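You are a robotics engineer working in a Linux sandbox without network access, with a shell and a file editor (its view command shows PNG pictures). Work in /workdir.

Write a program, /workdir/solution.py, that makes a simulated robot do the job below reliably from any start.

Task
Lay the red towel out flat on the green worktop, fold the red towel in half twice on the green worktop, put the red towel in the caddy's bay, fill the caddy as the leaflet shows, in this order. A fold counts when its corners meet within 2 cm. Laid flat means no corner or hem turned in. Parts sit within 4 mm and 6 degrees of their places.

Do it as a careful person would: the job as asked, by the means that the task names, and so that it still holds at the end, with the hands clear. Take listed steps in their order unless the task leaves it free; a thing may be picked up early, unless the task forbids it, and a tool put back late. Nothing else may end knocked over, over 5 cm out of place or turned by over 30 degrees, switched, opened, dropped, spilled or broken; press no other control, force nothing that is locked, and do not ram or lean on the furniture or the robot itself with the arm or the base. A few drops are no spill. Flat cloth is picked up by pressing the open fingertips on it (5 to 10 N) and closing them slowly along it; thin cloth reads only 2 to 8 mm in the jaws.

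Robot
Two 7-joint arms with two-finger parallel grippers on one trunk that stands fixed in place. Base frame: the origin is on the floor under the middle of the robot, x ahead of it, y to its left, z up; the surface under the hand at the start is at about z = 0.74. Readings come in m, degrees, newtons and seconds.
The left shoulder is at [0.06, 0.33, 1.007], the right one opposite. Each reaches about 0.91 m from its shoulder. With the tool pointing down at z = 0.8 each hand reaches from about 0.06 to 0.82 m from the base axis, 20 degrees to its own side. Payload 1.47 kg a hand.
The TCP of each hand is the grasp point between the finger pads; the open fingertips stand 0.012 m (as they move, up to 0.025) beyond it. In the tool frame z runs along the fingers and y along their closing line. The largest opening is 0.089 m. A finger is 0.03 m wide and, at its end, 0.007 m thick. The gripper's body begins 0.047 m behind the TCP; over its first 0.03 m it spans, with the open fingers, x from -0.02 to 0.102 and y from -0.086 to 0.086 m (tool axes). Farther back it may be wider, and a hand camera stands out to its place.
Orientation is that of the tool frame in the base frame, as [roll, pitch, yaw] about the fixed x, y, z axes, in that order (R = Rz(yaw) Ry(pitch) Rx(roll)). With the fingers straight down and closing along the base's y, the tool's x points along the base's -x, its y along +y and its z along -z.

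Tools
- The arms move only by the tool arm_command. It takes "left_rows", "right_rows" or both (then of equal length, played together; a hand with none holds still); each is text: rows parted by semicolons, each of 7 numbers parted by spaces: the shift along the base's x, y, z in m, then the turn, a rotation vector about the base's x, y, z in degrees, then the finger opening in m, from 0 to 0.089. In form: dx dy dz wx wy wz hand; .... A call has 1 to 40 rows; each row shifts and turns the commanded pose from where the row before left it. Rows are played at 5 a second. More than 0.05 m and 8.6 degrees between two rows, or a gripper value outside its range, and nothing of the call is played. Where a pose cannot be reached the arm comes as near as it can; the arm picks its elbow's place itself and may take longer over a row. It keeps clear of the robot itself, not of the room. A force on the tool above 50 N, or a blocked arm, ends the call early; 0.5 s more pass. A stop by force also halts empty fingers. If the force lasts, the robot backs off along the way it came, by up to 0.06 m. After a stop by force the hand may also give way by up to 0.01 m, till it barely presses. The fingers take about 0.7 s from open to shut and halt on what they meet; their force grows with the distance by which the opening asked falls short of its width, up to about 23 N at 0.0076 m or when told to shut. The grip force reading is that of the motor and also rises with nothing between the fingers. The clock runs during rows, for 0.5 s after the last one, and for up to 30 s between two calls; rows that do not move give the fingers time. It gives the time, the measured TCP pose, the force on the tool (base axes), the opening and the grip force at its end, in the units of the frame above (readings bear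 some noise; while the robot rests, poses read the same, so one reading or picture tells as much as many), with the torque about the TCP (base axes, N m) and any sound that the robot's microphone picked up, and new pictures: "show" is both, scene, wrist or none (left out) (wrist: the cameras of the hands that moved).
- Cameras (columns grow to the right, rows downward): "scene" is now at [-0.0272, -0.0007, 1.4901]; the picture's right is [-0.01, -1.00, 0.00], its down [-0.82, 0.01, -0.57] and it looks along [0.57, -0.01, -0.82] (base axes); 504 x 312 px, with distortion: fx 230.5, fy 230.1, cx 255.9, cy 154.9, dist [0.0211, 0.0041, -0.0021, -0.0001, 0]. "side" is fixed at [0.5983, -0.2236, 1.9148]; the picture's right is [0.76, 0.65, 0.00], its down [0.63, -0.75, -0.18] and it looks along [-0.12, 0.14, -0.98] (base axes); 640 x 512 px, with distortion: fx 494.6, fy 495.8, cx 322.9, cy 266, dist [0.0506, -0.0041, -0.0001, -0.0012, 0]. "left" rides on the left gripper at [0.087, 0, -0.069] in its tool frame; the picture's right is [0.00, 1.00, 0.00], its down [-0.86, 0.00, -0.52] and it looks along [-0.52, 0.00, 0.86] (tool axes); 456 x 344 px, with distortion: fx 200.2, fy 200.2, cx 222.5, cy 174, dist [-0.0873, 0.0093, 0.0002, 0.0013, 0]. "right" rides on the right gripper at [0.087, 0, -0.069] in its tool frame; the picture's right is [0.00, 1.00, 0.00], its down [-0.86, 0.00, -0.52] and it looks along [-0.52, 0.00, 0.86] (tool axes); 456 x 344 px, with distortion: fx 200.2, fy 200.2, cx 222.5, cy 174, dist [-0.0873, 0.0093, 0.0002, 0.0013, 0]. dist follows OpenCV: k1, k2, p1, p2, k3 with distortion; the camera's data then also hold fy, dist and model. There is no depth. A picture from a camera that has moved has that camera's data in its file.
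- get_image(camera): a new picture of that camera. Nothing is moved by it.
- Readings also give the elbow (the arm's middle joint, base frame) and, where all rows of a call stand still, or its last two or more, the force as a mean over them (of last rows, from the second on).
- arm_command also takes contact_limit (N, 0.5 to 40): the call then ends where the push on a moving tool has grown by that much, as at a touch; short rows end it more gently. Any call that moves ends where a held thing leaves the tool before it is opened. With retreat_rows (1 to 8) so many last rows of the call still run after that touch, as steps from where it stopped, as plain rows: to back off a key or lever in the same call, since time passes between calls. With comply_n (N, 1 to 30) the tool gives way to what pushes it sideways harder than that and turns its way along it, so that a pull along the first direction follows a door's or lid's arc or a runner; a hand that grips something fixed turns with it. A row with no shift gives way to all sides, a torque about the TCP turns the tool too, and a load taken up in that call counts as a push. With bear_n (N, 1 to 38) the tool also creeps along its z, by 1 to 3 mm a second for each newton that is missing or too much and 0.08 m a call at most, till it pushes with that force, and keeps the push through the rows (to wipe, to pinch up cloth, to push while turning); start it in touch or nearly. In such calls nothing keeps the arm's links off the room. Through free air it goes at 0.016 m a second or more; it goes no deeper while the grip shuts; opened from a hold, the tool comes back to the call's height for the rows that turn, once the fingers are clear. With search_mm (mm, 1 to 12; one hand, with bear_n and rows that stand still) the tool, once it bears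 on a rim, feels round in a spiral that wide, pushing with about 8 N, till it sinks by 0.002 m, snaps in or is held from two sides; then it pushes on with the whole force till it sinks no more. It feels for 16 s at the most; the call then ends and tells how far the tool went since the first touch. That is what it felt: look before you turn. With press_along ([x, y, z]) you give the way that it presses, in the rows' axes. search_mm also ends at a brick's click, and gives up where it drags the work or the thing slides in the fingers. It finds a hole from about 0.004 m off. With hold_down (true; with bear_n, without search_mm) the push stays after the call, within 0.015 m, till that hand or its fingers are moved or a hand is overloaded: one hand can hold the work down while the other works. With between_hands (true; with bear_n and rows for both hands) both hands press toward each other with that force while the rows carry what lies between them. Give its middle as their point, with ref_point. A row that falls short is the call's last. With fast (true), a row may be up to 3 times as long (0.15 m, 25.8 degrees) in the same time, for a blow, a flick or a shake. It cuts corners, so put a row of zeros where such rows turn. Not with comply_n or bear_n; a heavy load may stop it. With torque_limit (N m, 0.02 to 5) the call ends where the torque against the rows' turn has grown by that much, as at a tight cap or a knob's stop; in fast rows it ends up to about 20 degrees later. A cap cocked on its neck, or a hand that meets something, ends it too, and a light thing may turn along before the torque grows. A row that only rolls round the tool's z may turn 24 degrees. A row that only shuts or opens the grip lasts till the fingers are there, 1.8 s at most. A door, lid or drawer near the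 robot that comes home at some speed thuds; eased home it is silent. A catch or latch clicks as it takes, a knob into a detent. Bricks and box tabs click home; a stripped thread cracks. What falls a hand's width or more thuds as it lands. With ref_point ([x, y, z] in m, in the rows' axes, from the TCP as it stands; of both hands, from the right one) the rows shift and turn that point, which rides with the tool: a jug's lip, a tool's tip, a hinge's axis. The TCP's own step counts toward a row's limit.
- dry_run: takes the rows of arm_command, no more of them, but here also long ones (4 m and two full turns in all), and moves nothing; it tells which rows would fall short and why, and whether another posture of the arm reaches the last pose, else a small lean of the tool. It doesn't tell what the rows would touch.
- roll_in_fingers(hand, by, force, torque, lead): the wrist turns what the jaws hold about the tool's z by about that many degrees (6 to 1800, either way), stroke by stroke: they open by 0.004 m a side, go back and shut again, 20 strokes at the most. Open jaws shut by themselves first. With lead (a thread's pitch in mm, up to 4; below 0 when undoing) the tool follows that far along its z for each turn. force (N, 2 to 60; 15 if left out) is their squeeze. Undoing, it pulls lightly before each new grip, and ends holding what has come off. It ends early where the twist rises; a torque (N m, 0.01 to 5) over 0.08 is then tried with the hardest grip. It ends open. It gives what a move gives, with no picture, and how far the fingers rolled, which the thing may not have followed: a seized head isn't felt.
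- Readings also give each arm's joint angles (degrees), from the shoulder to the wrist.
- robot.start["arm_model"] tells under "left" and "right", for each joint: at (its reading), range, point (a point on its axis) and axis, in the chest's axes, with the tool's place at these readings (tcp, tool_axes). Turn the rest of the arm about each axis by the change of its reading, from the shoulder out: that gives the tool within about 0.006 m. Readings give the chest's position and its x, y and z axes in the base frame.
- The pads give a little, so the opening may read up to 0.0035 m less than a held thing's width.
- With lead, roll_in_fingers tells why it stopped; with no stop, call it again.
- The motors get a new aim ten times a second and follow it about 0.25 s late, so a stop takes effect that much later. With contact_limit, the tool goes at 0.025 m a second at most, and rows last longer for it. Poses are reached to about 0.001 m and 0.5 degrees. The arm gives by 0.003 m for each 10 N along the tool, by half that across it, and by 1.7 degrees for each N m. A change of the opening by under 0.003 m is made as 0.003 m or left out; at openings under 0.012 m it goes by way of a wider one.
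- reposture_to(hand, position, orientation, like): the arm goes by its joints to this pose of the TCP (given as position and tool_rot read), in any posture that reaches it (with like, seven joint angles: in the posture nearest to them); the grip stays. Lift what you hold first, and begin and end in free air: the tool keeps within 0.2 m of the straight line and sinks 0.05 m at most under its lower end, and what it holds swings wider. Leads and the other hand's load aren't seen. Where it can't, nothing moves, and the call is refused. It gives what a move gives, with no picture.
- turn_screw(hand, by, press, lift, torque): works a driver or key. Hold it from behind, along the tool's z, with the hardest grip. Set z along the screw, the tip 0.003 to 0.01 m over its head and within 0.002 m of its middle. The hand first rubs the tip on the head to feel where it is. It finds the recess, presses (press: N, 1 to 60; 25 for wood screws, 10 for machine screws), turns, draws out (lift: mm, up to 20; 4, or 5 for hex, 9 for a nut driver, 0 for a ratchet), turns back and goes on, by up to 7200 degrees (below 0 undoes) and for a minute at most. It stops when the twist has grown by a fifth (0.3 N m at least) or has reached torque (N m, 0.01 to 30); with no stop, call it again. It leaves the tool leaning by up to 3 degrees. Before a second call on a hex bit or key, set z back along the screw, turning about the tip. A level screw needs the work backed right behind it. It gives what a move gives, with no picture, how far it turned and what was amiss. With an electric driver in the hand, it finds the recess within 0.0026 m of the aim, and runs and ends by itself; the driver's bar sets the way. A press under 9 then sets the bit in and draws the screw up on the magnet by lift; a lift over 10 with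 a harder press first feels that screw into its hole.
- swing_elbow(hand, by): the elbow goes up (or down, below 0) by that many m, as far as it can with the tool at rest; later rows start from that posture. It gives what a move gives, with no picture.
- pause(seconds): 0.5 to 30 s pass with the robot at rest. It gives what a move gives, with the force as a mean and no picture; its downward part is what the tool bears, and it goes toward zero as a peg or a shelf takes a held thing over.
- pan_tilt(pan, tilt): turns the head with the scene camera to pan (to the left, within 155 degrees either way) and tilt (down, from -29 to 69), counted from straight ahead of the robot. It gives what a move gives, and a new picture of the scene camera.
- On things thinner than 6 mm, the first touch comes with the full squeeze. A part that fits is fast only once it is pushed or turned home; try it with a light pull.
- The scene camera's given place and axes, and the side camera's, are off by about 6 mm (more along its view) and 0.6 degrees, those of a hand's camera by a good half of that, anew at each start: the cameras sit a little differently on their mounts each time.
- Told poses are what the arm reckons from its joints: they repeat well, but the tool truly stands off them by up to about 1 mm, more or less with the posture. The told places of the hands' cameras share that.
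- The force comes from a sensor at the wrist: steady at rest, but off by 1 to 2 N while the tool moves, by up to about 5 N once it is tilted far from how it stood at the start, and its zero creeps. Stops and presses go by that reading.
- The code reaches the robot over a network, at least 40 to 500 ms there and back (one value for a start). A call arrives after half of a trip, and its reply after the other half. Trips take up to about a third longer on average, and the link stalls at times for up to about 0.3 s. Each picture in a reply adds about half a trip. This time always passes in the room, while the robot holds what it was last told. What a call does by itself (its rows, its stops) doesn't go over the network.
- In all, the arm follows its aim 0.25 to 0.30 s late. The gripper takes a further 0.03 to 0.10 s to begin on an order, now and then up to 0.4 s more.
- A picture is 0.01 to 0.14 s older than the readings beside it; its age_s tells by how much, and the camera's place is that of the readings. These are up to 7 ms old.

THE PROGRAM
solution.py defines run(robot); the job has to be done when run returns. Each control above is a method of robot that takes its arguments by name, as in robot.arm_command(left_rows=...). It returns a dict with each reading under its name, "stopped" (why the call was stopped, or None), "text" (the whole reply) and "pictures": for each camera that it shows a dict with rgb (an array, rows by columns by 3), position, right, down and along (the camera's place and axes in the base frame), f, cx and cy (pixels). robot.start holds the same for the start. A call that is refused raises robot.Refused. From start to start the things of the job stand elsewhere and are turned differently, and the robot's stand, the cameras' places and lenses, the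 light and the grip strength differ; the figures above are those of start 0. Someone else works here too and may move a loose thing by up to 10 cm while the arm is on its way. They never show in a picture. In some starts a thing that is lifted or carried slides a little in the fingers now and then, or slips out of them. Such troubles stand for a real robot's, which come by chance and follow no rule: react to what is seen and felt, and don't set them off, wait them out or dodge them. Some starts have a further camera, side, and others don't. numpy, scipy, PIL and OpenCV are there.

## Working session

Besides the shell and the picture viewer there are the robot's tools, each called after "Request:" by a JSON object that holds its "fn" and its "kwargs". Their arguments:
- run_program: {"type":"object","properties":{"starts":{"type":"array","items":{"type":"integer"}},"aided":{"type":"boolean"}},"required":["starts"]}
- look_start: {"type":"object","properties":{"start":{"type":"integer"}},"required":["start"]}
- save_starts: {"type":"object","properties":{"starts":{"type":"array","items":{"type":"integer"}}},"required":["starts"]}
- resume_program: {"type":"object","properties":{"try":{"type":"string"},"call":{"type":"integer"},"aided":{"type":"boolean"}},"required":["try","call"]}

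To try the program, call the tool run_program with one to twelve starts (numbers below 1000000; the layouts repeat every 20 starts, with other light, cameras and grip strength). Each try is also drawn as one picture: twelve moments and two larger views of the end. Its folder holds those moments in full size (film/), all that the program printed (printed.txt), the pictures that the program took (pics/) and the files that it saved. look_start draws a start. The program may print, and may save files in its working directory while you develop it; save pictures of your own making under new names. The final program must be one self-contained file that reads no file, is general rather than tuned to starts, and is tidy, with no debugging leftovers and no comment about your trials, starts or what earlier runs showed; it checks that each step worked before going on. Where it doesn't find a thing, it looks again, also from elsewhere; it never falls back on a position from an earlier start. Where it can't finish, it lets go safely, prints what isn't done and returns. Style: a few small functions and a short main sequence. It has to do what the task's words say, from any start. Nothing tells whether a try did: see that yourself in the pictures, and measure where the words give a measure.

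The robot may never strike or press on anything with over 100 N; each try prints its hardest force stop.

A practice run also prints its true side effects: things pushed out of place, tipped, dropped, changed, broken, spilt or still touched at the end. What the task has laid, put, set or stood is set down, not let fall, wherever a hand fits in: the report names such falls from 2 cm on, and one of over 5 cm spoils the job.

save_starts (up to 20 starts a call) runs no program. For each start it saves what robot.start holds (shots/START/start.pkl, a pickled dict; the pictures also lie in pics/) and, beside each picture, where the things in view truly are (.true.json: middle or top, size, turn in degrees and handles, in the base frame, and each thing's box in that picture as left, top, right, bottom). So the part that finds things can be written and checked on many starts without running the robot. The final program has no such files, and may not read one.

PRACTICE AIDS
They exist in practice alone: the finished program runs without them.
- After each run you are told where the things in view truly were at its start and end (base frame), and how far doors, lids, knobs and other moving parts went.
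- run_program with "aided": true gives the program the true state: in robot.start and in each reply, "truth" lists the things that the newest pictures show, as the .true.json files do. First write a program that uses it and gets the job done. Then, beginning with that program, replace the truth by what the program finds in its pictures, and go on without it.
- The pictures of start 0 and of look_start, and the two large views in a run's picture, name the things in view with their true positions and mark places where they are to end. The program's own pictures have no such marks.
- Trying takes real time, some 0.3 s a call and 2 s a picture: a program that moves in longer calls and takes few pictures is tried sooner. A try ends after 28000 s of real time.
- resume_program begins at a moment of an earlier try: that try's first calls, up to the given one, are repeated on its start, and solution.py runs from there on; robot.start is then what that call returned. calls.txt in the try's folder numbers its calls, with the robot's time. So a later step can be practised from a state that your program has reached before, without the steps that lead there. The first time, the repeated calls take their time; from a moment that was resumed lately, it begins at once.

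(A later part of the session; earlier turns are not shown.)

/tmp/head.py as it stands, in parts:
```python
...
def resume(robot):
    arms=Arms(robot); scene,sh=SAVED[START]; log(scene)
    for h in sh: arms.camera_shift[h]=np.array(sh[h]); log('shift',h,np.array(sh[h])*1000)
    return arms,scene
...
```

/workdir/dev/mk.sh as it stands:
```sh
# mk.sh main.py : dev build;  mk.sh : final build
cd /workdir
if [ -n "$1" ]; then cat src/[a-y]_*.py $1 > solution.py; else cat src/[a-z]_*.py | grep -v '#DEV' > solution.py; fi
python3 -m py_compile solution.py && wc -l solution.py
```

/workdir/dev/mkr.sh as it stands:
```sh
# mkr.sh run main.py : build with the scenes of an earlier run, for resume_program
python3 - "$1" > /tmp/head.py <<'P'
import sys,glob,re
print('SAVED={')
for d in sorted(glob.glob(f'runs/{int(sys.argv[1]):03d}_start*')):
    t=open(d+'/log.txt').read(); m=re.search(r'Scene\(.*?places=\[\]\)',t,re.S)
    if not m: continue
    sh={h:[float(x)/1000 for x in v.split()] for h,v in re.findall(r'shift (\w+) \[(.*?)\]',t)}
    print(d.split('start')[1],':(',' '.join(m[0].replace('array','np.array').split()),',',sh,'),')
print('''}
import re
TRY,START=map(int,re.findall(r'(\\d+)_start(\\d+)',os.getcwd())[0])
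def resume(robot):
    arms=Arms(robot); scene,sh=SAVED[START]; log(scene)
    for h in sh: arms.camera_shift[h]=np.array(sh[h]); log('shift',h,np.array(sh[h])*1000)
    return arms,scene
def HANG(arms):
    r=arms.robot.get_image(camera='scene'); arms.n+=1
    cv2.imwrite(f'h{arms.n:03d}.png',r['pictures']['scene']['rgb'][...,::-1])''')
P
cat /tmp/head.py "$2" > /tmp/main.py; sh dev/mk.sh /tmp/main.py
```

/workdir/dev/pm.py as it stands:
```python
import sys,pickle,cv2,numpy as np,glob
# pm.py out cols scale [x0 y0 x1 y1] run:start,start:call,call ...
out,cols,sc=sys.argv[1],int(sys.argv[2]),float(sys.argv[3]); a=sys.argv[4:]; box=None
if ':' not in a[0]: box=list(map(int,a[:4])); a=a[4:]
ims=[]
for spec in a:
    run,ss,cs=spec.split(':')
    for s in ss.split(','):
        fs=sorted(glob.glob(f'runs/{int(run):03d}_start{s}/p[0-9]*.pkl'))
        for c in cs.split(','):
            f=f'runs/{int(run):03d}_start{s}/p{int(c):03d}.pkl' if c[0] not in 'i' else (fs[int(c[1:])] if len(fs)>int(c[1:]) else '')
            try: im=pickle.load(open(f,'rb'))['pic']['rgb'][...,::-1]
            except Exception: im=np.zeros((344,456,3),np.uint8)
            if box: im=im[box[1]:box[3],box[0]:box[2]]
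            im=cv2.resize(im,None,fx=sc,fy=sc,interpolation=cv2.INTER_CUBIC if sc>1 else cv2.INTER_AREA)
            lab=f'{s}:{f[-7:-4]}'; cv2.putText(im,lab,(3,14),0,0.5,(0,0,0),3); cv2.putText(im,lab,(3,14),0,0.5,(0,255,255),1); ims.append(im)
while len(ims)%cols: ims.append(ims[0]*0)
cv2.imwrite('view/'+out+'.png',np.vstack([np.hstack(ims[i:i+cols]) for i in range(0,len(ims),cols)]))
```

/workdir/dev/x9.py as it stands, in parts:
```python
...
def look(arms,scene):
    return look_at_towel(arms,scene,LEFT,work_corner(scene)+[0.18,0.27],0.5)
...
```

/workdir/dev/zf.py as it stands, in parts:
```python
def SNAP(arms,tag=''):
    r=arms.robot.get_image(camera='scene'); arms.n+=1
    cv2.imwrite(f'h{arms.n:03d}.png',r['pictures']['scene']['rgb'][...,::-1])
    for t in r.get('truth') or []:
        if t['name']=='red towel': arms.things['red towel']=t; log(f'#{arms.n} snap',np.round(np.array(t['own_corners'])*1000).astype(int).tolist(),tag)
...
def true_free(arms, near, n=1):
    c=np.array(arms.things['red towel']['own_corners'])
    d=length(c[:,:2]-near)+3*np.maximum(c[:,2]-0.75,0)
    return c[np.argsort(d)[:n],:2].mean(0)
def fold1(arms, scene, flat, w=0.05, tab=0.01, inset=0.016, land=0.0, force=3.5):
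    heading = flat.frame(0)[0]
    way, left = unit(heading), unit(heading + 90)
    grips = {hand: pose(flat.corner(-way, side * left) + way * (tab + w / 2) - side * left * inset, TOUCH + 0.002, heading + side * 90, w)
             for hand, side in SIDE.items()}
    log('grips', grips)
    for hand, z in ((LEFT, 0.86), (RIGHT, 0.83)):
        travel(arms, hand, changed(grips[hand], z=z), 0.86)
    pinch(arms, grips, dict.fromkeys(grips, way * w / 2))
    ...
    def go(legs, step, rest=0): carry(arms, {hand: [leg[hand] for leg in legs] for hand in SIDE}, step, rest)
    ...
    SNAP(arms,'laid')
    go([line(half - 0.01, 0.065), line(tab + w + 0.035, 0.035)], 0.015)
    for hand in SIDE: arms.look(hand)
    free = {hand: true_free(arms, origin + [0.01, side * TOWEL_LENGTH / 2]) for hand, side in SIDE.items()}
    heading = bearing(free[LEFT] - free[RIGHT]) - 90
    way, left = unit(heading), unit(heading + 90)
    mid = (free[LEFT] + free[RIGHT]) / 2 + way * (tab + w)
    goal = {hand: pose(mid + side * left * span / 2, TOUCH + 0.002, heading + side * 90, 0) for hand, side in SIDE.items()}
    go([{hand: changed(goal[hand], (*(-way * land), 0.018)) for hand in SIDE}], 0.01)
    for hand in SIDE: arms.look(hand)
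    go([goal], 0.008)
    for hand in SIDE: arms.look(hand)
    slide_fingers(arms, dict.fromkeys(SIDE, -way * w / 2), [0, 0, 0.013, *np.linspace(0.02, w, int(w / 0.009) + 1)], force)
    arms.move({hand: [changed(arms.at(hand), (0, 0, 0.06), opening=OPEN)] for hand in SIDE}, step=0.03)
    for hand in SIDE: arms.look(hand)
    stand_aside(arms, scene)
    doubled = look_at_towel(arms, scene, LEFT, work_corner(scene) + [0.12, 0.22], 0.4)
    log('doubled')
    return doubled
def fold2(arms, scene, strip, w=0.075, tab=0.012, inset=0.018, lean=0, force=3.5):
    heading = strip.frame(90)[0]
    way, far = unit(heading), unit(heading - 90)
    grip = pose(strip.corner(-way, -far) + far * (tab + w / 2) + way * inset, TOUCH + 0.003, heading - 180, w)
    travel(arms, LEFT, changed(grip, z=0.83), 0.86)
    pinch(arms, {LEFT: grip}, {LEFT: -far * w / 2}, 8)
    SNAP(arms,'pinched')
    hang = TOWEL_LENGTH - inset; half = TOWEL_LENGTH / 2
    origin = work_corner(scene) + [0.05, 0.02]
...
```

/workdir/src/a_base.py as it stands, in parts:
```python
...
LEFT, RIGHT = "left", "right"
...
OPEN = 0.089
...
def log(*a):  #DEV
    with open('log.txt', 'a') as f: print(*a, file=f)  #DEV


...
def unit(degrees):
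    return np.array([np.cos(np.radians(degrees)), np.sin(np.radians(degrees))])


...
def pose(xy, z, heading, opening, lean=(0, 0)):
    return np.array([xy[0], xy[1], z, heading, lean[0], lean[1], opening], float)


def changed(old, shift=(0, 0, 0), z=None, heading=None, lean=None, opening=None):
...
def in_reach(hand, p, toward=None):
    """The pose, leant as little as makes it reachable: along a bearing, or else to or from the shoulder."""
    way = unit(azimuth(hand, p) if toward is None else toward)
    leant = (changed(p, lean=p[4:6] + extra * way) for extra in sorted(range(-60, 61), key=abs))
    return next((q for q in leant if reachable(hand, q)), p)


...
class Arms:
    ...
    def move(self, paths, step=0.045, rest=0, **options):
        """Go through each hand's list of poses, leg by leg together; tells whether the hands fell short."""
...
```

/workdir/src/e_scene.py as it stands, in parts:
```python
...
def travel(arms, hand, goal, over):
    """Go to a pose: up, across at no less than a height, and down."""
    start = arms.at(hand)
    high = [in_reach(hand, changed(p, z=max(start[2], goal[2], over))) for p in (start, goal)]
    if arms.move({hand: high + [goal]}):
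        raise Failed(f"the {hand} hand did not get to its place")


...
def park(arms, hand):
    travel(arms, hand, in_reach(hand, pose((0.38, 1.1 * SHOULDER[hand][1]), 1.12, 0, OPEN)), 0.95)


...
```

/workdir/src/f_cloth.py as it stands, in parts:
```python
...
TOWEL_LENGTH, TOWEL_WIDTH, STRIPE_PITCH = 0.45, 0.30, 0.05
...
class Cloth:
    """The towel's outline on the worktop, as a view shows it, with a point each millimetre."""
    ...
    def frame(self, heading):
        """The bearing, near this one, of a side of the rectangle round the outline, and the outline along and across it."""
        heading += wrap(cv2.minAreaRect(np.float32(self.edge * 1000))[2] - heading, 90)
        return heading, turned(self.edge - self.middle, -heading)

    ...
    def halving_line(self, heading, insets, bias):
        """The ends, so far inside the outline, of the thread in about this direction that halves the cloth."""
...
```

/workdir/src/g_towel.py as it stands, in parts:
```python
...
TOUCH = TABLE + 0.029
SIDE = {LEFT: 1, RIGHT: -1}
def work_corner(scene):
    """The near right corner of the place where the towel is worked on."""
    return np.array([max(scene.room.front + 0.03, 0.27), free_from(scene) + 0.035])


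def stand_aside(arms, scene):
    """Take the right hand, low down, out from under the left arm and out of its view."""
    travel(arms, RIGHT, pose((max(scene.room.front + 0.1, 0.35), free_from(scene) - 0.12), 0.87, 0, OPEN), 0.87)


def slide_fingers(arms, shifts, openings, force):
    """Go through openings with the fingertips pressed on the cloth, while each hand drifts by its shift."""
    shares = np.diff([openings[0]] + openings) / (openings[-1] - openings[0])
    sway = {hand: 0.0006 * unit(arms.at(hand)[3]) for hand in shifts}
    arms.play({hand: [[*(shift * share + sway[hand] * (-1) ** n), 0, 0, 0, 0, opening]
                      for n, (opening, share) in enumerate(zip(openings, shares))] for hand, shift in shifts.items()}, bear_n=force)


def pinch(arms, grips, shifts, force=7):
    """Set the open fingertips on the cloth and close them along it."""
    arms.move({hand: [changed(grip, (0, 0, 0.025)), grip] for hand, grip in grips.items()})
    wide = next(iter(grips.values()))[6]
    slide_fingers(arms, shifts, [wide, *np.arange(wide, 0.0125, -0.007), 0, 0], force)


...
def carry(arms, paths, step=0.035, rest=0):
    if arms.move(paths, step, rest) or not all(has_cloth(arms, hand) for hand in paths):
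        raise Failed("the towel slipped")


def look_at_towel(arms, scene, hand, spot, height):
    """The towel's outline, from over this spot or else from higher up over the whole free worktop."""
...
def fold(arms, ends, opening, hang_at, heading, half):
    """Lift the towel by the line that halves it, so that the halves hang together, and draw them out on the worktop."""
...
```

```bash
cd /workdir; cut -c1-260 runs/032_start20/log.txt | tail -n +4; ls runs/032_start20
```

```text
#1 look left [[318, 23, 741], [611, 18, 742], [615, 446, 741], [322, 457, 741]] 0.99
grips {'left': array([ 0.356,  0.444,  0.771, 89.698,  0.   ,  0.   ,  0.05 ]), 'right': array([  0.354,   0.04 ,   0.771, -90.302,   0.   ,   0.   ,   0.05 ])}
#2 t=137.5 (6.6) L [0.355 0.444 0.86 ] [90  0  0] F[-0.3, -0.4, 0.4] w0.0501 j[-22 -20   1 156   0  44  68] 
#3 t=141.5 (4.0) R [0.353 0.04  0.829] [-90   0   0] F[-0.2, 0.6, 0.3] w0.0496 j[  7  17  46 126 -18  43 155] 
#4 t=143.1 (1.6) L [0.355 0.444 0.771] [90  0  0] F[-0.4, -0.4, 0.0] w0.0501 j[-22  -4   1 160   0  23  69] R [0.354 0.04  0.771] [-90   0   0] F[-0.4, -0.1, 0.3] w0.0496 j[ 11  26  40 127 -28  36 162] 
#5 t=145.9 (2.8) L [0.381 0.444 0.766] [90  0  0] F[-2.1, -1.5, 7.6] w0.0031 j[-21   2   2 156   0  23  70] R [0.379 0.042 0.77 ] [-90   0   0] F[-2.6, 2.0, 10.6] w0.0053 j[ 12  28  38 123 -28  37 160] 
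#6 snap [[368, 20, 741], [611, 18, 742], [615, 445, 741], [365, 458, 741]] pinched
#7 t=150.2 (4.3) L [0.328 0.442 1.018] [90  0  0] F[-0.3, -2.3, 0.0] w0.0031 j[-22 -37   0 141   0  76  68] R [0.328 0.038 1.015] [-90   0   0] F[-0.1, 2.2, 0.0] w0.0028 j[  4  -6  48 114   5  71 140] 
#8 snap [[326, 14, 987], [315, 12, 752], [332, 443, 741], [318, 454, 980]] hang
#9 t=154.2 (4.0) L [0.508 0.443 0.855] [90  0  0] F[-0.1, -1.1, 0.2] w0.0031 j[-19   8   5 128  -1  45  76] R [0.508 0.041 0.855] [-90   0   0] F[-0.7, 0.9, 0.3] w0.0028 j[  8  34  38  97 -24  57 145] 
#10 snap [[507, 17, 826], [337, 14, 741], [333, 445, 745], [501, 455, 815]] laid
#11 t=157.4 (3.2) L [0.422 0.443 0.804] [90  0  0] F[-0.1, -1.1, 0.1] w0.0031 j[-20   0   3 148   0  32  72] R [0.424 0.041 0.804] [-90   0   0] F[-0.1, 1.0, 0.5] w0.0028 j[  8  29  40 115 -26  45 154] 
#12 look left [[422, 18, 776], [337, 14, 741], [333, 446, 745], [416, 455, 764]] 0.54
#13 look right [[422, 18, 776], [337, 14, 741], [333, 446, 745], [416, 455, 764]] 0.54
#14 t=160.6 (3.2) L [0.394 0.431 0.789] [91  0  0] F[-0.2, -1.1, 0.1] w0.0031 j[-20  -2   3 154   0  28  74] R [0.397 0.029 0.789] [-89   0   0] F[-0.2, 1.1, 0.6] w0.0028 j[  8  26  40 122 -26  40 154] 
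#15 look left [[396, 6, 761], [332, 11, 741], [335, 443, 745], [387, 444, 749]] 0.51
#16 look right [[396, 6, 761], [332, 11, 741], [335, 443, 745], [387, 444, 749]] 0.51
#17 t=163.6 (3.0) L [0.393 0.431 0.771] [90  0  0] F[-0.1, -1.1, 0.3] w0.0031 j[-20   2   3 154  -1  24  74] R [0.397 0.032 0.774] [-90   0   0] F[-1.0, 1.7, 6.9] w0.0028 j[  9  28  38 122 -28  38 156] 
#18 look left [[396, 8, 745], [332, 11, 741], [335, 443, 745], [379, 442, 743]] 0.51
#19 look right [[396, 8, 745], [332, 11, 741], [336, 443, 745], [379, 442, 743]] 0.51
#20 t=167.8 (4.2) L [0.368 0.432 0.766] [90  0  0] F[0.0, -0.2, 1.1] w0.0501 j[-21  -1   2 159   0  22  72] R [0.372 0.029 0.766] [-90   0   0] F[0.1, 0.5, 1.1] w0.0496 j[ 10  26  38 126 -28  36 159] 
#21 t=169.6 (1.8) L [0.368 0.432 0.825] [90  0  0] F[-0.1, 0.0, 0.0] w0.0888 j[-20 -13   2 158   1  35  72] R [0.371 0.029 0.826] [-90   0   0] F[-0.2, 0.1, 0.4] w0.0888 j[  6  18  44 126 -18  42 152] 
#22 look left [[377, 10, 742], [328, 12, 741], [328, 440, 745], [344, 441, 743]] 0.51
#23 look right [[377, 10, 742], [328, 12, 741], [328, 440, 745], [344, 441, 743]] 0.51
#24 t=174.8 (5.2) R [ 0.368 -0.138  0.87 ] [0 0 0] F[-0.2, 0.2, 0.4] w0.0888 j[ -4 -15  36 147  12  46  22] 
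#25 t=179.6 (4.8) L [0.369 0.237 1.046] [ 0 12  0] F[-0.3, 0.5, 0.4] w0.0888 j[ 10 -41   7 142   1  68  16] 
#26 look left [[377, 10, 742], [328, 12, 741], [328, 440, 745], [344, 441, 743]] 0.51
doubled
#27 t=185.3 (5.7) L [0.383 0.022 0.85 ] [-91   1  -5] F[-5.2, 3.1, 28.8] w0.0748 j[ 31   3  11 136   4  36 -52] 
FAILED the left hand did not get to its place
calls.txt
film
film.png
h006.png
h008.png
h010.png
log.txt
p001.pkl
p012.pkl
p013.pkl
p015.pkl
p016.pkl
p018.pkl
p019.pkl
p022.pkl
p023.pkl
p026.pkl
pics
printed.txt
solution.py
```

```bash
cd /workdir; python3 dev/pm.py a 4 1.0 60 60 400 330 32:20:12,15,18,22,13,16,19,23; python3 - <<'P'
import cv2,numpy as np,pickle
a=cv2.imread('view/a.png')
hs=[cv2.resize(cv2.imread(f'runs/032_start20/h{n:03d}.png')[60:280,60:340],(340,270)) for n in (6,8,10)]
hs.append(cv2.resize(pickle.load(open('runs/032_start20/p026.pkl','rb'))['pic']['rgb'][40:240,80:380,::-1],(340,270)))
cv2.imwrite('view/a.png',np.vstack([a,np.hstack(hs)]))
P
```

```text
(no output)
```

View /workdir/view/a.png

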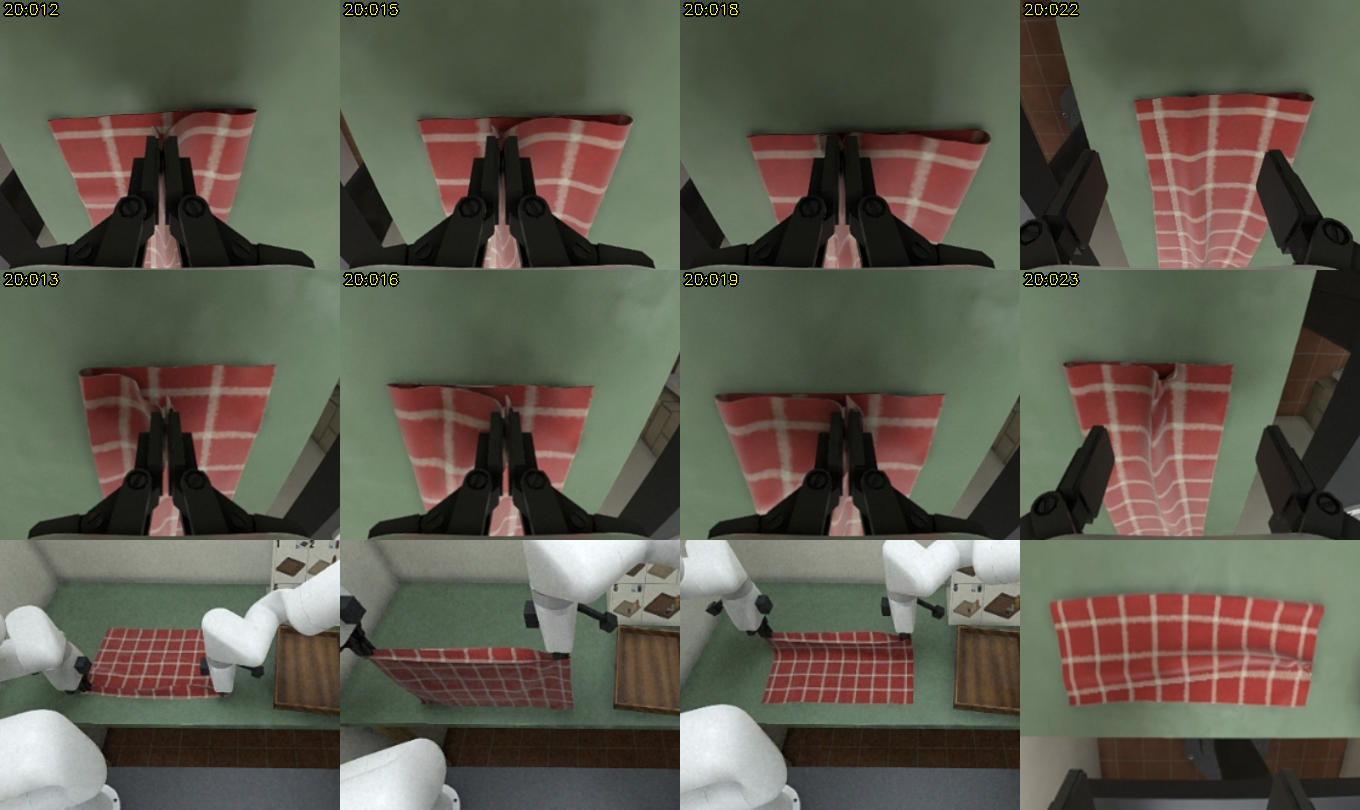

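```bash
cd /workdir; python3 - <<'P'
s=open('dev/zf.py').read()
s=s.replace("def fold1(arms, scene, flat, w=0.05, tab=0.01, inset=0.016, land=0.0, force=3.5):","def fold1(arms, scene, flat, w=0.055, tab=0.02, inset=0.016, land=0.014, force=4, over=0.012):")
s=s.replace("""(*(-way * land), 0.018)) for hand in SIDE}], 0.01)""","""(*(-way * land), 0.022)) for hand in SIDE}], 0.01)""")
s=s.replace("""    go([goal], 0.008)
    for hand in SIDE: arms.look(hand)
    slide_fingers(arms, dict.fromkeys(SIDE, -way * w / 2), [0, 0, 0.013, *np.linspace(0.02, w, int(w / 0.009) + 1)], force)""","""    go([{hand: changed(goal[hand], (*(-way * land * k), z)) for hand in SIDE} for k, z in ((1, 0.014), (0.3, 0.008), (0, 0))], 0.005)
    for hand in SIDE: arms.look(hand)
    slide_fingers(arms, dict.fromkeys(SIDE, -way * (w + over) / 2), [0, 0, 0, 0.013, *np.linspace(0.018, w + over, int((w + over) / 0.005))], force)
    for hand in SIDE: arms.look(hand)""")
s=s.replace("    stand_aside(arms, scene)\n    doubled","    park(arms, RIGHT)\n    doubled")
s=s.replace("""[0, 0, 0.013, *np.linspace(0.02, w, int(w / 0.009) + 1)], force)
    arms.move({LEFT""","""[0, 0, 0, 0.013, *np.linspace(0.018, w, int(w / 0.005))], force)
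    arms.move({LEFT""")
open('dev/zf.py','w').write(s)
P
cat > dev/m2.py <<'E'
def run(robot):
    arms,scene=resume(robot)
    try:
        flat=Cloth(arms.look(LEFT),scene)
        fold2(arms,scene,fold1(arms,scene,flat))
    except Failed as e: print(e); log('FAILED',e)
E
cat dev/zf.py dev/m2.py > dev/r2.py; sh dev/mkr.sh 31 dev/r2.py
```

```text
1214 solution.py
```

Request:
{"fn": "resume_program", "kwargs": {"try": "031_start20", "call": 45, "aided": true}}

```text
start 20: the program ran to its end; ended at 228 s after 47 calls; force stops 0; side effects: none; picture: runs/033_start20/film.png
truly, at the start (base frame, m): red towel middle [0.486, 0.391, 0.755], its own corners [[0.424, 0.437, 0.741], [0.395, 0.29, 0.742], [0.565, 0.272, 0.741], [0.647, 0.469, 0.741]], 37% lying open; green worktop top [0.56, 0.0, 0.74], turned 90.0 degrees; caddy's bay top [0.453, -0.216, 0.746], turned -96.0 degrees; barbecue caddy middle [0.45, -0.25, 0.757], turned -96.0 degrees; ketchup bottle middle [0.454, -0.467, 0.818], turned -83.0 degrees; mustard bottle middle [0.458, -0.546, 0.818], turned -80.0 degrees; salt pot middle [0.379, -0.552, 0.781], turned 153.0 degrees; pepper pot middle [0.361, -0.473, 0.781], turned -17.0 degrees; leaflet middle [0.729, -0.312, 0.873], turned -90.0 degrees
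truly, at the end (base frame, m): red towel middle [0.416, 0.235, 0.755], its own corners [[0.387, 0.194, 0.752], [0.307, 0.223, 0.741], [0.343, 0.211, 0.741], [0.417, 0.192, 0.749]], 18% lying open; green worktop top [0.56, 0.0, 0.74], turned 90.0 degrees; caddy's bay top [0.453, -0.216, 0.746], turned -96.0 degrees; barbecue caddy middle [0.45, -0.25, 0.757], turned -96.0 degrees; ketchup bottle middle [0.454, -0.467, 0.818], turned -83.0 degrees; mustard bottle middle [0.458, -0.546, 0.818], turned -80.0 degrees; salt pot middle [0.379, -0.552, 0.781], turned 153.0 degrees; pepper pot middle [0.361, -0.473, 0.781], turned -17.0 degrees
```

```bash
cd /workdir; sed 's/ j\[[^]]*\]//g' runs/033_start20/log.txt | cut -c1-200| tail -n +6
```

```text
#2 t=137.5 (6.6) L [0.367 0.444 0.86 ] [90  0  0] F[-0.8, -0.3, 0.0] w0.054 
#3 t=141.3 (3.8) R [0.367 0.039 0.83 ] [-90   0   0] F[-0.6, 0.1, 0.3] w0.0549 
#4 t=143.1 (1.8) L [0.368 0.443 0.771] [90  0  0] F[-0.3, -0.2, 0.7] w0.054 R [0.366 0.038 0.771] [-90   0   0] F[-0.5, 0.0, 0.4] w0.0549 
#5 t=146.1 (3.0) L [0.396 0.444 0.766] [90  1  0] F[-3.1, 0.3, 8.6] w0.0028 R [0.393 0.039 0.767] [-90   0   0] F[-2.0, 0.3, 5.8] w0.0028 
#6 snap [[363, 23, 741], [611, 18, 742], [614, 448, 741], [368, 459, 742]] pinched
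#7 t=150.4 (4.3) L [0.327 0.444 1.004] [90  0  0] F[-0.2, -0.1, -0.1] w0.0028 R [0.328 0.039 1.002] [-90   0   0] F[-0.3, 0.3, 0.1] w0.0028 
#8 snap [[325, 23, 947], [336, 32, 741], [305, 460, 758], [322, 453, 936]] hang
#9 t=154.3 (3.9) L [0.509 0.444 0.839] [90  0  0] F[0.2, -0.2, 0.5] w0.0028 R [0.508 0.04  0.84 ] [-90   0   0] F[-0.3, 0.3, 0.6] w0.0028 
#10 snap [[505, 24, 784], [318, 29, 741], [338, 461, 745], [499, 454, 772]] laid
#11 t=157.2 (2.9) L [0.438 0.444 0.804] [90  0  0] F[-0.2, -0.5, 0.0] w0.0028 R [0.438 0.038 0.804] [-90   0   0] F[0.0, 0.1, 0.2] w0.0028 
#12 look left [[438, 24, 748], [318, 29, 741], [338, 461, 745], [440, 454, 743]] 0.57
#13 look right [[439, 24, 748], [318, 29, 741], [338, 461, 745], [440, 454, 743]] 0.57
#14 t=160.8 (3.6) L [0.397 0.444 0.793] [88  0  0] F[-0.1, -0.2, 0.2] w0.0028 R [0.379 0.04  0.792] [-92   0   0] F[-0.1, 0.1, 0.4] w0.0028 
#15 look left [[392, 23, 744], [318, 29, 741], [338, 461, 745], [420, 455, 743]] 0.49
#16 look right [[392, 23, 744], [318, 29, 741], [338, 461, 745], [420, 455, 743]] 0.49
#17 t=164.6 (3.8) L [0.413 0.443 0.772] [87  0  0] F[-0.5, 0.0, 1.6] w0.0028 R [0.394 0.04  0.771] [-93   0   0] F[-0.3, 0.2, 0.6] w0.0028 
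#18 look left [[392, 24, 743], [318, 29, 741], [338, 462, 745], [422, 454, 742]] 0.49
#19 look right [[392, 24, 743], [318, 29, 741], [338, 462, 745], [422, 454, 742]] 0.49
#20 t=170.4 (5.8) L [0.379 0.446 0.763] [87  0  0] F[0.2, -0.6, 0.9] w0.0669 R [0.36  0.041 0.763] [-93   0   0] F[-0.1, 0.0, 1.2] w0.0664 
#21 look left [[358, 25, 742], [292, 39, 741], [335, 462, 743], [417, 454, 742]] 0.49
#22 look right [[358, 25, 742], [292, 39, 741], [335, 462, 743], [417, 454, 742]] 0.49
#23 t=173.3 (2.9) L [0.379 0.446 0.823] [87  0  0] F[-0.2, 0.0, 0.3] w0.0885 R [0.36  0.041 0.823] [-93   0   0] F[-0.3, 0.0, 0.6] w0.0885 
#24 look left [[359, 26, 743], [292, 39, 741], [335, 462, 745], [419, 454, 743]] 0.49
#25 look right [[359, 26, 743], [292, 39, 741], [335, 462, 745], [419, 454, 743]] 0.49
#26 t=179.8 (6.5) R [ 0.38  -0.362  1.12 ] [0 0 0] F[-0.2, 0.0, 0.3] w0.0885 
#27 t=184.7 (4.9) L [0.37  0.237 1.045] [ 0 12  0] F[-0.3, 0.2, 0.1] w0.0885 
#28 look left [[359, 26, 743], [292, 39, 741], [335, 462, 745], [419, 454, 743]] 0.49
doubled
#29 t=190.6 (5.9) L [0.342 0.051 0.831] [-94   0   0] F[-0.1, 0.2, 0.1] w0.0756 
#30 t=192.0 (1.4) L [0.341 0.051 0.771] [-94   0   0] F[-0.3, 0.1, 0.2] w0.0756 
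#31 t=195.9 (3.9) L [0.307 0.052 0.767] [-94   1  -1] F[2.4, 1.2, 9.4] w0.0039 
#32 snap [[307, 30, 745], [269, 59, 744], [349, 460, 745], [429, 438, 743]] pinched
#33 t=201.0 (5.1) L [0.345 0.02  1.205] [-90  -1   0] F[-0.1, 0.0, -0.3] w0.0039 
#34 snap [[346, -2, 1182], [308, 26, 1166], [257, 94, 820], [364, 76, 810]] hang
#35 t=205.9 (4.9) L [0.347 0.261 0.946] [-90   0   0] F[-0.2, 0.1, -0.2] w0.0039 
#36 snap [[348, 239, 923], [310, 267, 906], [288, 176, 742], [367, 164, 759]] laid
#37 t=209.6 (3.7) L [0.349 0.126 0.83 ] [-90   0   0] F[-0.2, 0.2, 0.2] w0.0039 
#38 look left [[349, 105, 807], [311, 133, 791], [288, 176, 742], [371, 163, 748]] 0.16
#39 t=212.8 (3.2) L [0.341 0.203 0.792] [-90   0   0] F[-0.1, -0.3, 0.4] w0.0039 
#40 look left [[342, 181, 770], [302, 210, 767], [285, 206, 742], [363, 184, 752]] 0.17
#41 t=215.2 (2.4) L [0.336 0.213 0.774] [-90   0   0] F[0.1, -0.7, 2.4] w0.0039 
#42 look left [[337, 191, 751], [304, 218, 768], [284, 209, 741], [360, 191, 745]] 0.17
#43 t=220.7 (5.5) L [0.372 0.213 0.767] [-90   0   0] F[-0.4, 0.1, 0.9] w0.0748 
#44 t=222.0 (1.3) L [0.373 0.213 0.827] [-90   0   0] F[0.1, 0.2, -0.2] w0.0888 
#45 look left [[387, 194, 752], [307, 223, 741], [343, 211, 741], [417, 192, 749]] 0.18
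#46 t=227.1 (5.1) L [0.339 0.305 0.924] [ 0 12  0] F[-0.3, 0.3, -0.2] w0.0888 
#47 look left [[387, 194, 752], [307, 223, 741], [343, 211, 741], [417, 192, 749]] 0.18
stack
```

```bash
cd /workdir; python3 dev/pm.py a 4 1.0 60 60 400 330 33:20:12,18,24,28,13,19,25,38; python3 - <<'P'
import cv2,numpy as np,pickle
a=cv2.imread('view/a.png')
hs=[cv2.resize(cv2.imread(f'runs/033_start20/h{n:03d}.png')[40:280,60:360],(340,270)) for n in (6,8,34,36)]
cv2.imwrite('view/a.png',np.vstack([a,np.hstack(hs)]))
P
```

```text
(no output)
```

View /workdir/view/a.png

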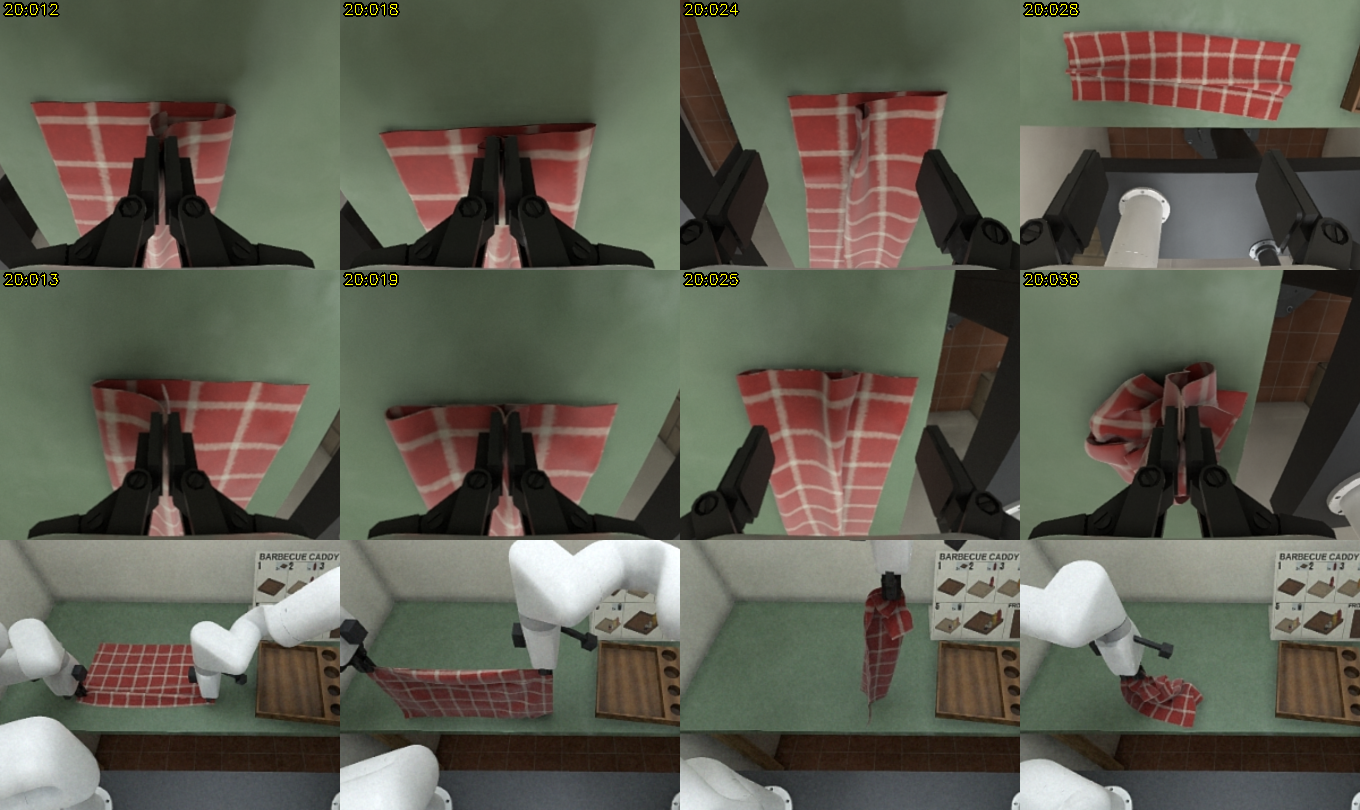

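```bash
cd /workdir
python3 - <<'P'
s=open('dev/zf.py').read()
s=s[:s.index('def fold2')]+'''
def fold1m(arms, scene, flat, w=0.05, bias=0.0):
    corner = work_corner(scene)
    fold(arms, flat.halving_line(90, (0.016, 0.016), bias), w, corner + [0.21, TOWEL_LENGTH / 2], 90, TOWEL_WIDTH / 2)
    park(arms, RIGHT)
    doubled = look_at_towel(arms, scene, LEFT, corner + [0.12, 0.22], 0.4)
    log('doubled')
    return doubled
def fold2(arms, scene, strip, w=0.075, tab=0.014, inset=0.018, lean=30, force=4):
    heading = strip.frame(90)[0]
    way, far = unit(heading), unit(heading - 90)
    grip = pose(strip.corner(-way, far) - far * (tab + w / 2) + way * inset, TOUCH + 0.003, heading - 180, w)
    travel(arms, LEFT, changed(grip, z=0.83), 0.86)
    pinch(arms, {LEFT: grip}, {LEFT: far * w / 2}, 8)
    SNAP(arms,'pinched')
    hang = TOWEL_LENGTH - inset; half = TOWEL_LENGTH / 2
    origin = work_corner(scene) + [0.14, 0.02]
    def at(s, z, ln=0): return in_reach(LEFT, pose(origin + [0, s], TOUCH + z, -90, 0, ln * unit(-90)), -90)
    carry(arms, {LEFT: [at(0.05, 0.15, lean * 0.7), at(-0.04, hang + 0.0, lean)]}, 0.035, 3)
    SNAP(arms,'hang')
    carry(arms, {LEFT: [at(-0.03, hang - 0.03, lean), at(0.03, hang - 0.06, lean)]}, 0.025)
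    SNAP(arms,'touch')
    carry(arms, {LEFT: [at(half, hang - half - 0.04, lean)]}, 0.025)
    SNAP(arms,'laid')
    carry(arms, {LEFT: [at(half - 0.07, 0.13, lean * 0.7), at(0.09, 0.06, lean * 0.3)]}, 0.02)
    arms.look(LEFT); SNAP(arms)
    free = true_free(arms, origin + [0.02, 0], 2)
    goal = pose(free + [-tab, inset], TOUCH + 0.004, -90, 0)
    carry(arms, {LEFT: [changed(goal, (0, 0.015, 0.03))]}, 0.012)
    arms.look(LEFT)
    free = true_free(arms, free, 2)
    goal = pose(free + [-tab, inset], TOUCH + 0.004, -90, 0)
    carry(arms, {LEFT: [changed(goal, (0.012, 0, 0.018)), goal]}, 0.008)
    arms.look(LEFT)
    slide_fingers(arms, {LEFT: -unit(0) * w / 2}, [0, 0, 0, 0.013, *np.linspace(0.018, w, int(w / 0.005))], force)
    arms.move({LEFT: [changed(arms.at(LEFT), (0, 0, 0.06), opening=OPEN)]}, step=0.03)
    arms.look(LEFT)
    stack = look_at_towel(arms, scene, LEFT, free + [-0.07, 0.11], 0.28)
    log('stack')
    return stack
'''
open('dev/zf.py','w').write(s)
P
sed -i 's/fold1(arms/fold1m(arms/' dev/m2.py
cat dev/zf.py dev/m2.py > dev/r2.py; sh dev/mkr.sh 31 dev/r2.py
```

```text
1224 solution.py
```

Request:
{"fn": "resume_program", "kwargs": {"try": "031_start20", "call": 45, "aided": true}}

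```text
start 20: the program ran to its end; ended at 223 s after 35 calls; force stops 0; side effects: none; picture: runs/034_start20/film.png
truly, at the start (base frame, m): red towel middle [0.486, 0.391, 0.755], its own corners [[0.424, 0.437, 0.741], [0.395, 0.29, 0.742], [0.565, 0.272, 0.741], [0.647, 0.469, 0.741]], 37% lying open; green worktop top [0.56, 0.0, 0.74], turned 90.0 degrees; caddy's bay top [0.453, -0.216, 0.746], turned -96.0 degrees; barbecue caddy middle [0.45, -0.25, 0.757], turned -96.0 degrees; ketchup bottle middle [0.454, -0.467, 0.818], turned -83.0 degrees; mustard bottle middle [0.458, -0.546, 0.818], turned -80.0 degrees; salt pot middle [0.379, -0.552, 0.781], turned 153.0 degrees; pepper pot middle [0.361, -0.473, 0.781], turned -17.0 degrees; leaflet middle [0.729, -0.312, 0.873], turned -90.0 degrees
truly, at the end (base frame, m): red towel middle [0.413, 0.157, 0.745], its own corners [[0.446, 0.04, 0.741], [0.468, 0.044, 0.741], [0.429, 0.044, 0.742], [0.433, 0.042, 0.744]], 28% lying open; green worktop top [0.56, 0.0, 0.74], turned 90.0 degrees; caddy's bay top [0.453, -0.216, 0.746], turned -96.0 degrees; barbecue caddy middle [0.45, -0.25, 0.757], turned -96.0 degrees; ketchup bottle middle [0.454, -0.467, 0.818], turned -83.0 degrees; mustard bottle middle [0.458, -0.546, 0.818], turned -80.0 degrees; salt pot middle [0.379, -0.552, 0.781], turned 153.0 degrees; pepper pot middle [0.361, -0.473, 0.781], turned -17.0 degrees
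```

```bash
cd /workdir; sed 's/ j\[[^]]*\]//g' runs/034_start20/log.txt | cut -c1-200| tail -n +6; ls runs/034_start20
```

```text
#3 t=141.4 (3.8) R [0.463 0.036 0.831] [-90   0   0] F[-0.7, 0.9, -0.2] w0.0496 
#4 t=143.2 (1.8) L [0.466 0.438 0.771] [90  0  0] F[-0.3, -0.1, 0.0] w0.0501 R [0.462 0.034 0.771] [-90   0   0] F[-0.3, 0.4, 0.2] w0.0496 
#5 t=156.6 (13.4) L [0.467 0.439 0.766] [90  0  0] F[-0.2, -0.8, 7.4] w0.0031 R [0.463 0.035 0.767] [-90   0   0] F[-0.3, 1.2, 5.0] w0.0028 
#6 t=159.6 (3.0) L [0.506 0.444 0.922] [90  0  0] F[-0.1, -0.4, -0.2] w0.0028 R [0.507 0.038 0.922] [-90   0   0] F[-0.3, 0.2, 0.3] w0.0028 
#7 snap [[521, 22, 784], [528, 25, 768], [500, 454, 764], [499, 452, 764]] 
#8 t=163.5 (3.9) L [0.303 0.444 0.772] [90  0  0] F[-0.4, -0.1, 0.0] w0.0028 R [0.304 0.04  0.772] [-90   0   0] F[-0.4, 0.3, 1.0] w0.0028 
#9 t=165.3 (1.8) L [0.288 0.443 0.772] [90  0  0] F[-0.1, -0.1, 0.1] w0.03 R [0.287 0.04  0.772] [-90   0   0] F[-0.2, 0.0, 0.4] w0.03 
#10 t=167.5 (2.2) L [0.278 0.443 0.92 ] [90  0  0] F[-0.3, -0.2, 0.4] w0.03 R [0.278 0.041 0.85 ] [-90   0   0] F[-0.2, 0.2, 0.4] w0.03 
#11 t=172.5 (5.0) R [ 0.379 -0.363  1.12 ] [0 0 0] F[-0.4, -0.4, 0.1] w0.0888 
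#12 t=176.9 (4.4) L [0.37  0.238 1.045] [ 0 12  0] F[-0.4, 0.4, 0.1] w0.0888 
#13 look left [[417, 16, 742], [431, 19, 742], [437, 455, 742], [433, 453, 741]] 0.5
doubled
#14 t=182.6 (5.7) L [0.38  0.036 0.83 ] [-90   0   0] F[-0.1, -0.2, -0.2] w0.0745 
#15 t=184.0 (1.4) L [0.381 0.036 0.772] [-90   0   0] F[0.2, 0.0, 0.3] w0.0745 
#16 t=187.4 (3.4) L [0.419 0.035 0.768] [-90   0  -1] F[-2.2, -0.3, 7.4] w0.0109 
#17 snap [[427, 21, 741], [440, 19, 741], [429, 452, 742], [425, 449, 741]] pinched
#18 t=192.5 (5.1) L [ 0.438 -0.001  1.196] [-90   0 -30] F[-0.4, 0.7, -0.1] w0.0109 
#19 snap [[446, -31, 1173], [466, -27, 1171], [493, -14, 777], [504, -17, 780]] hang
#20 t=195.2 (2.7) L [0.437 0.067 1.141] [-90   0 -30] F[-0.5, 0.7, 0.2] w0.0109 
#21 snap [[446, 36, 1117], [466, 40, 1116], [495, 52, 741], [500, 51, 743]] touch
#22 t=199.3 (4.1) L [0.438 0.262 0.936] [-90   0 -30] F[-0.4, 0.7, 0.3] w0.0109 
#23 snap [[447, 231, 912], [467, 235, 909], [494, 52, 742], [498, 52, 743]] laid
#24 t=202.8 (3.5) L [0.439 0.127 0.829] [-90   0  -9] F[0.0, 0.2, 0.1] w0.0109 
#25 look left [[445, 106, 796], [463, 111, 788], [494, 52, 742], [498, 52, 743]] 0.28
#26 snap [[445, 106, 796], [463, 111, 788], [494, 52, 742], [498, 52, 743]] 
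#27 t=206.4 (3.6) L [0.482 0.085 0.803] [-90   0   0] F[0.0, 0.2, -0.2] w0.0109 
#28 look left [[489, 70, 767], [508, 76, 762], [494, 52, 742], [498, 52, 743]] 0.27
#29 t=209.3 (2.9) L [0.482 0.07  0.773] [-90   0   0] F[0.0, 0.2, 0.3] w0.0109 
#30 look left [[496, 55, 743], [514, 61, 743], [491, 51, 741], [494, 51, 743]] 0.27
#31 t=214.8 (5.5) L [0.445 0.07  0.762] [-90   0   0] F[0.6, 0.2, 1.2] w0.0753 
#32 t=216.4 (1.6) L [0.444 0.07  0.822] [-90   0   0] F[0.0, 0.2, 0.0] w0.0885 
#33 look left [[446, 40, 741], [468, 44, 741], [429, 44, 742], [433, 42, 744]] 0.28
#34 t=221.9 (5.5) L [0.345 0.163 0.924] [ 0 20  0] F[-0.5, 0.8, 0.2] w0.0885 
#35 look left [[446, 40, 741], [468, 44, 741], [429, 44, 742], [433, 42, 744]] 0.28
stack
calls.txt
film
film.png
h007.png
h017.png
h019.png
h021.png
h023.png
h026.png
log.txt
p001.pkl
p013.pkl
p025.pkl
p028.pkl
p030.pkl
p033.pkl
p035.pkl
pics
printed.txt
solution.py
```

```bash
cd /workdir; python3 dev/pm.py a 4 1.0 60 40 400 310 34:20:13,25,28,30,33,35; python3 - <<'P'
import cv2,numpy as np,pickle
a=cv2.imread('view/a.png')
hs=[cv2.resize(cv2.imread(f'runs/034_start20/h{n:03d}.png')[40:280,60:360],(340,270)) for n in (7,17,19,21,23,26)]
a[270:,680:]=np.hstack(hs[:2])
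cv2.imwrite('view/a.png',np.vstack([a,np.hstack(hs[2:])]))
P
```

```text
(no output)
```

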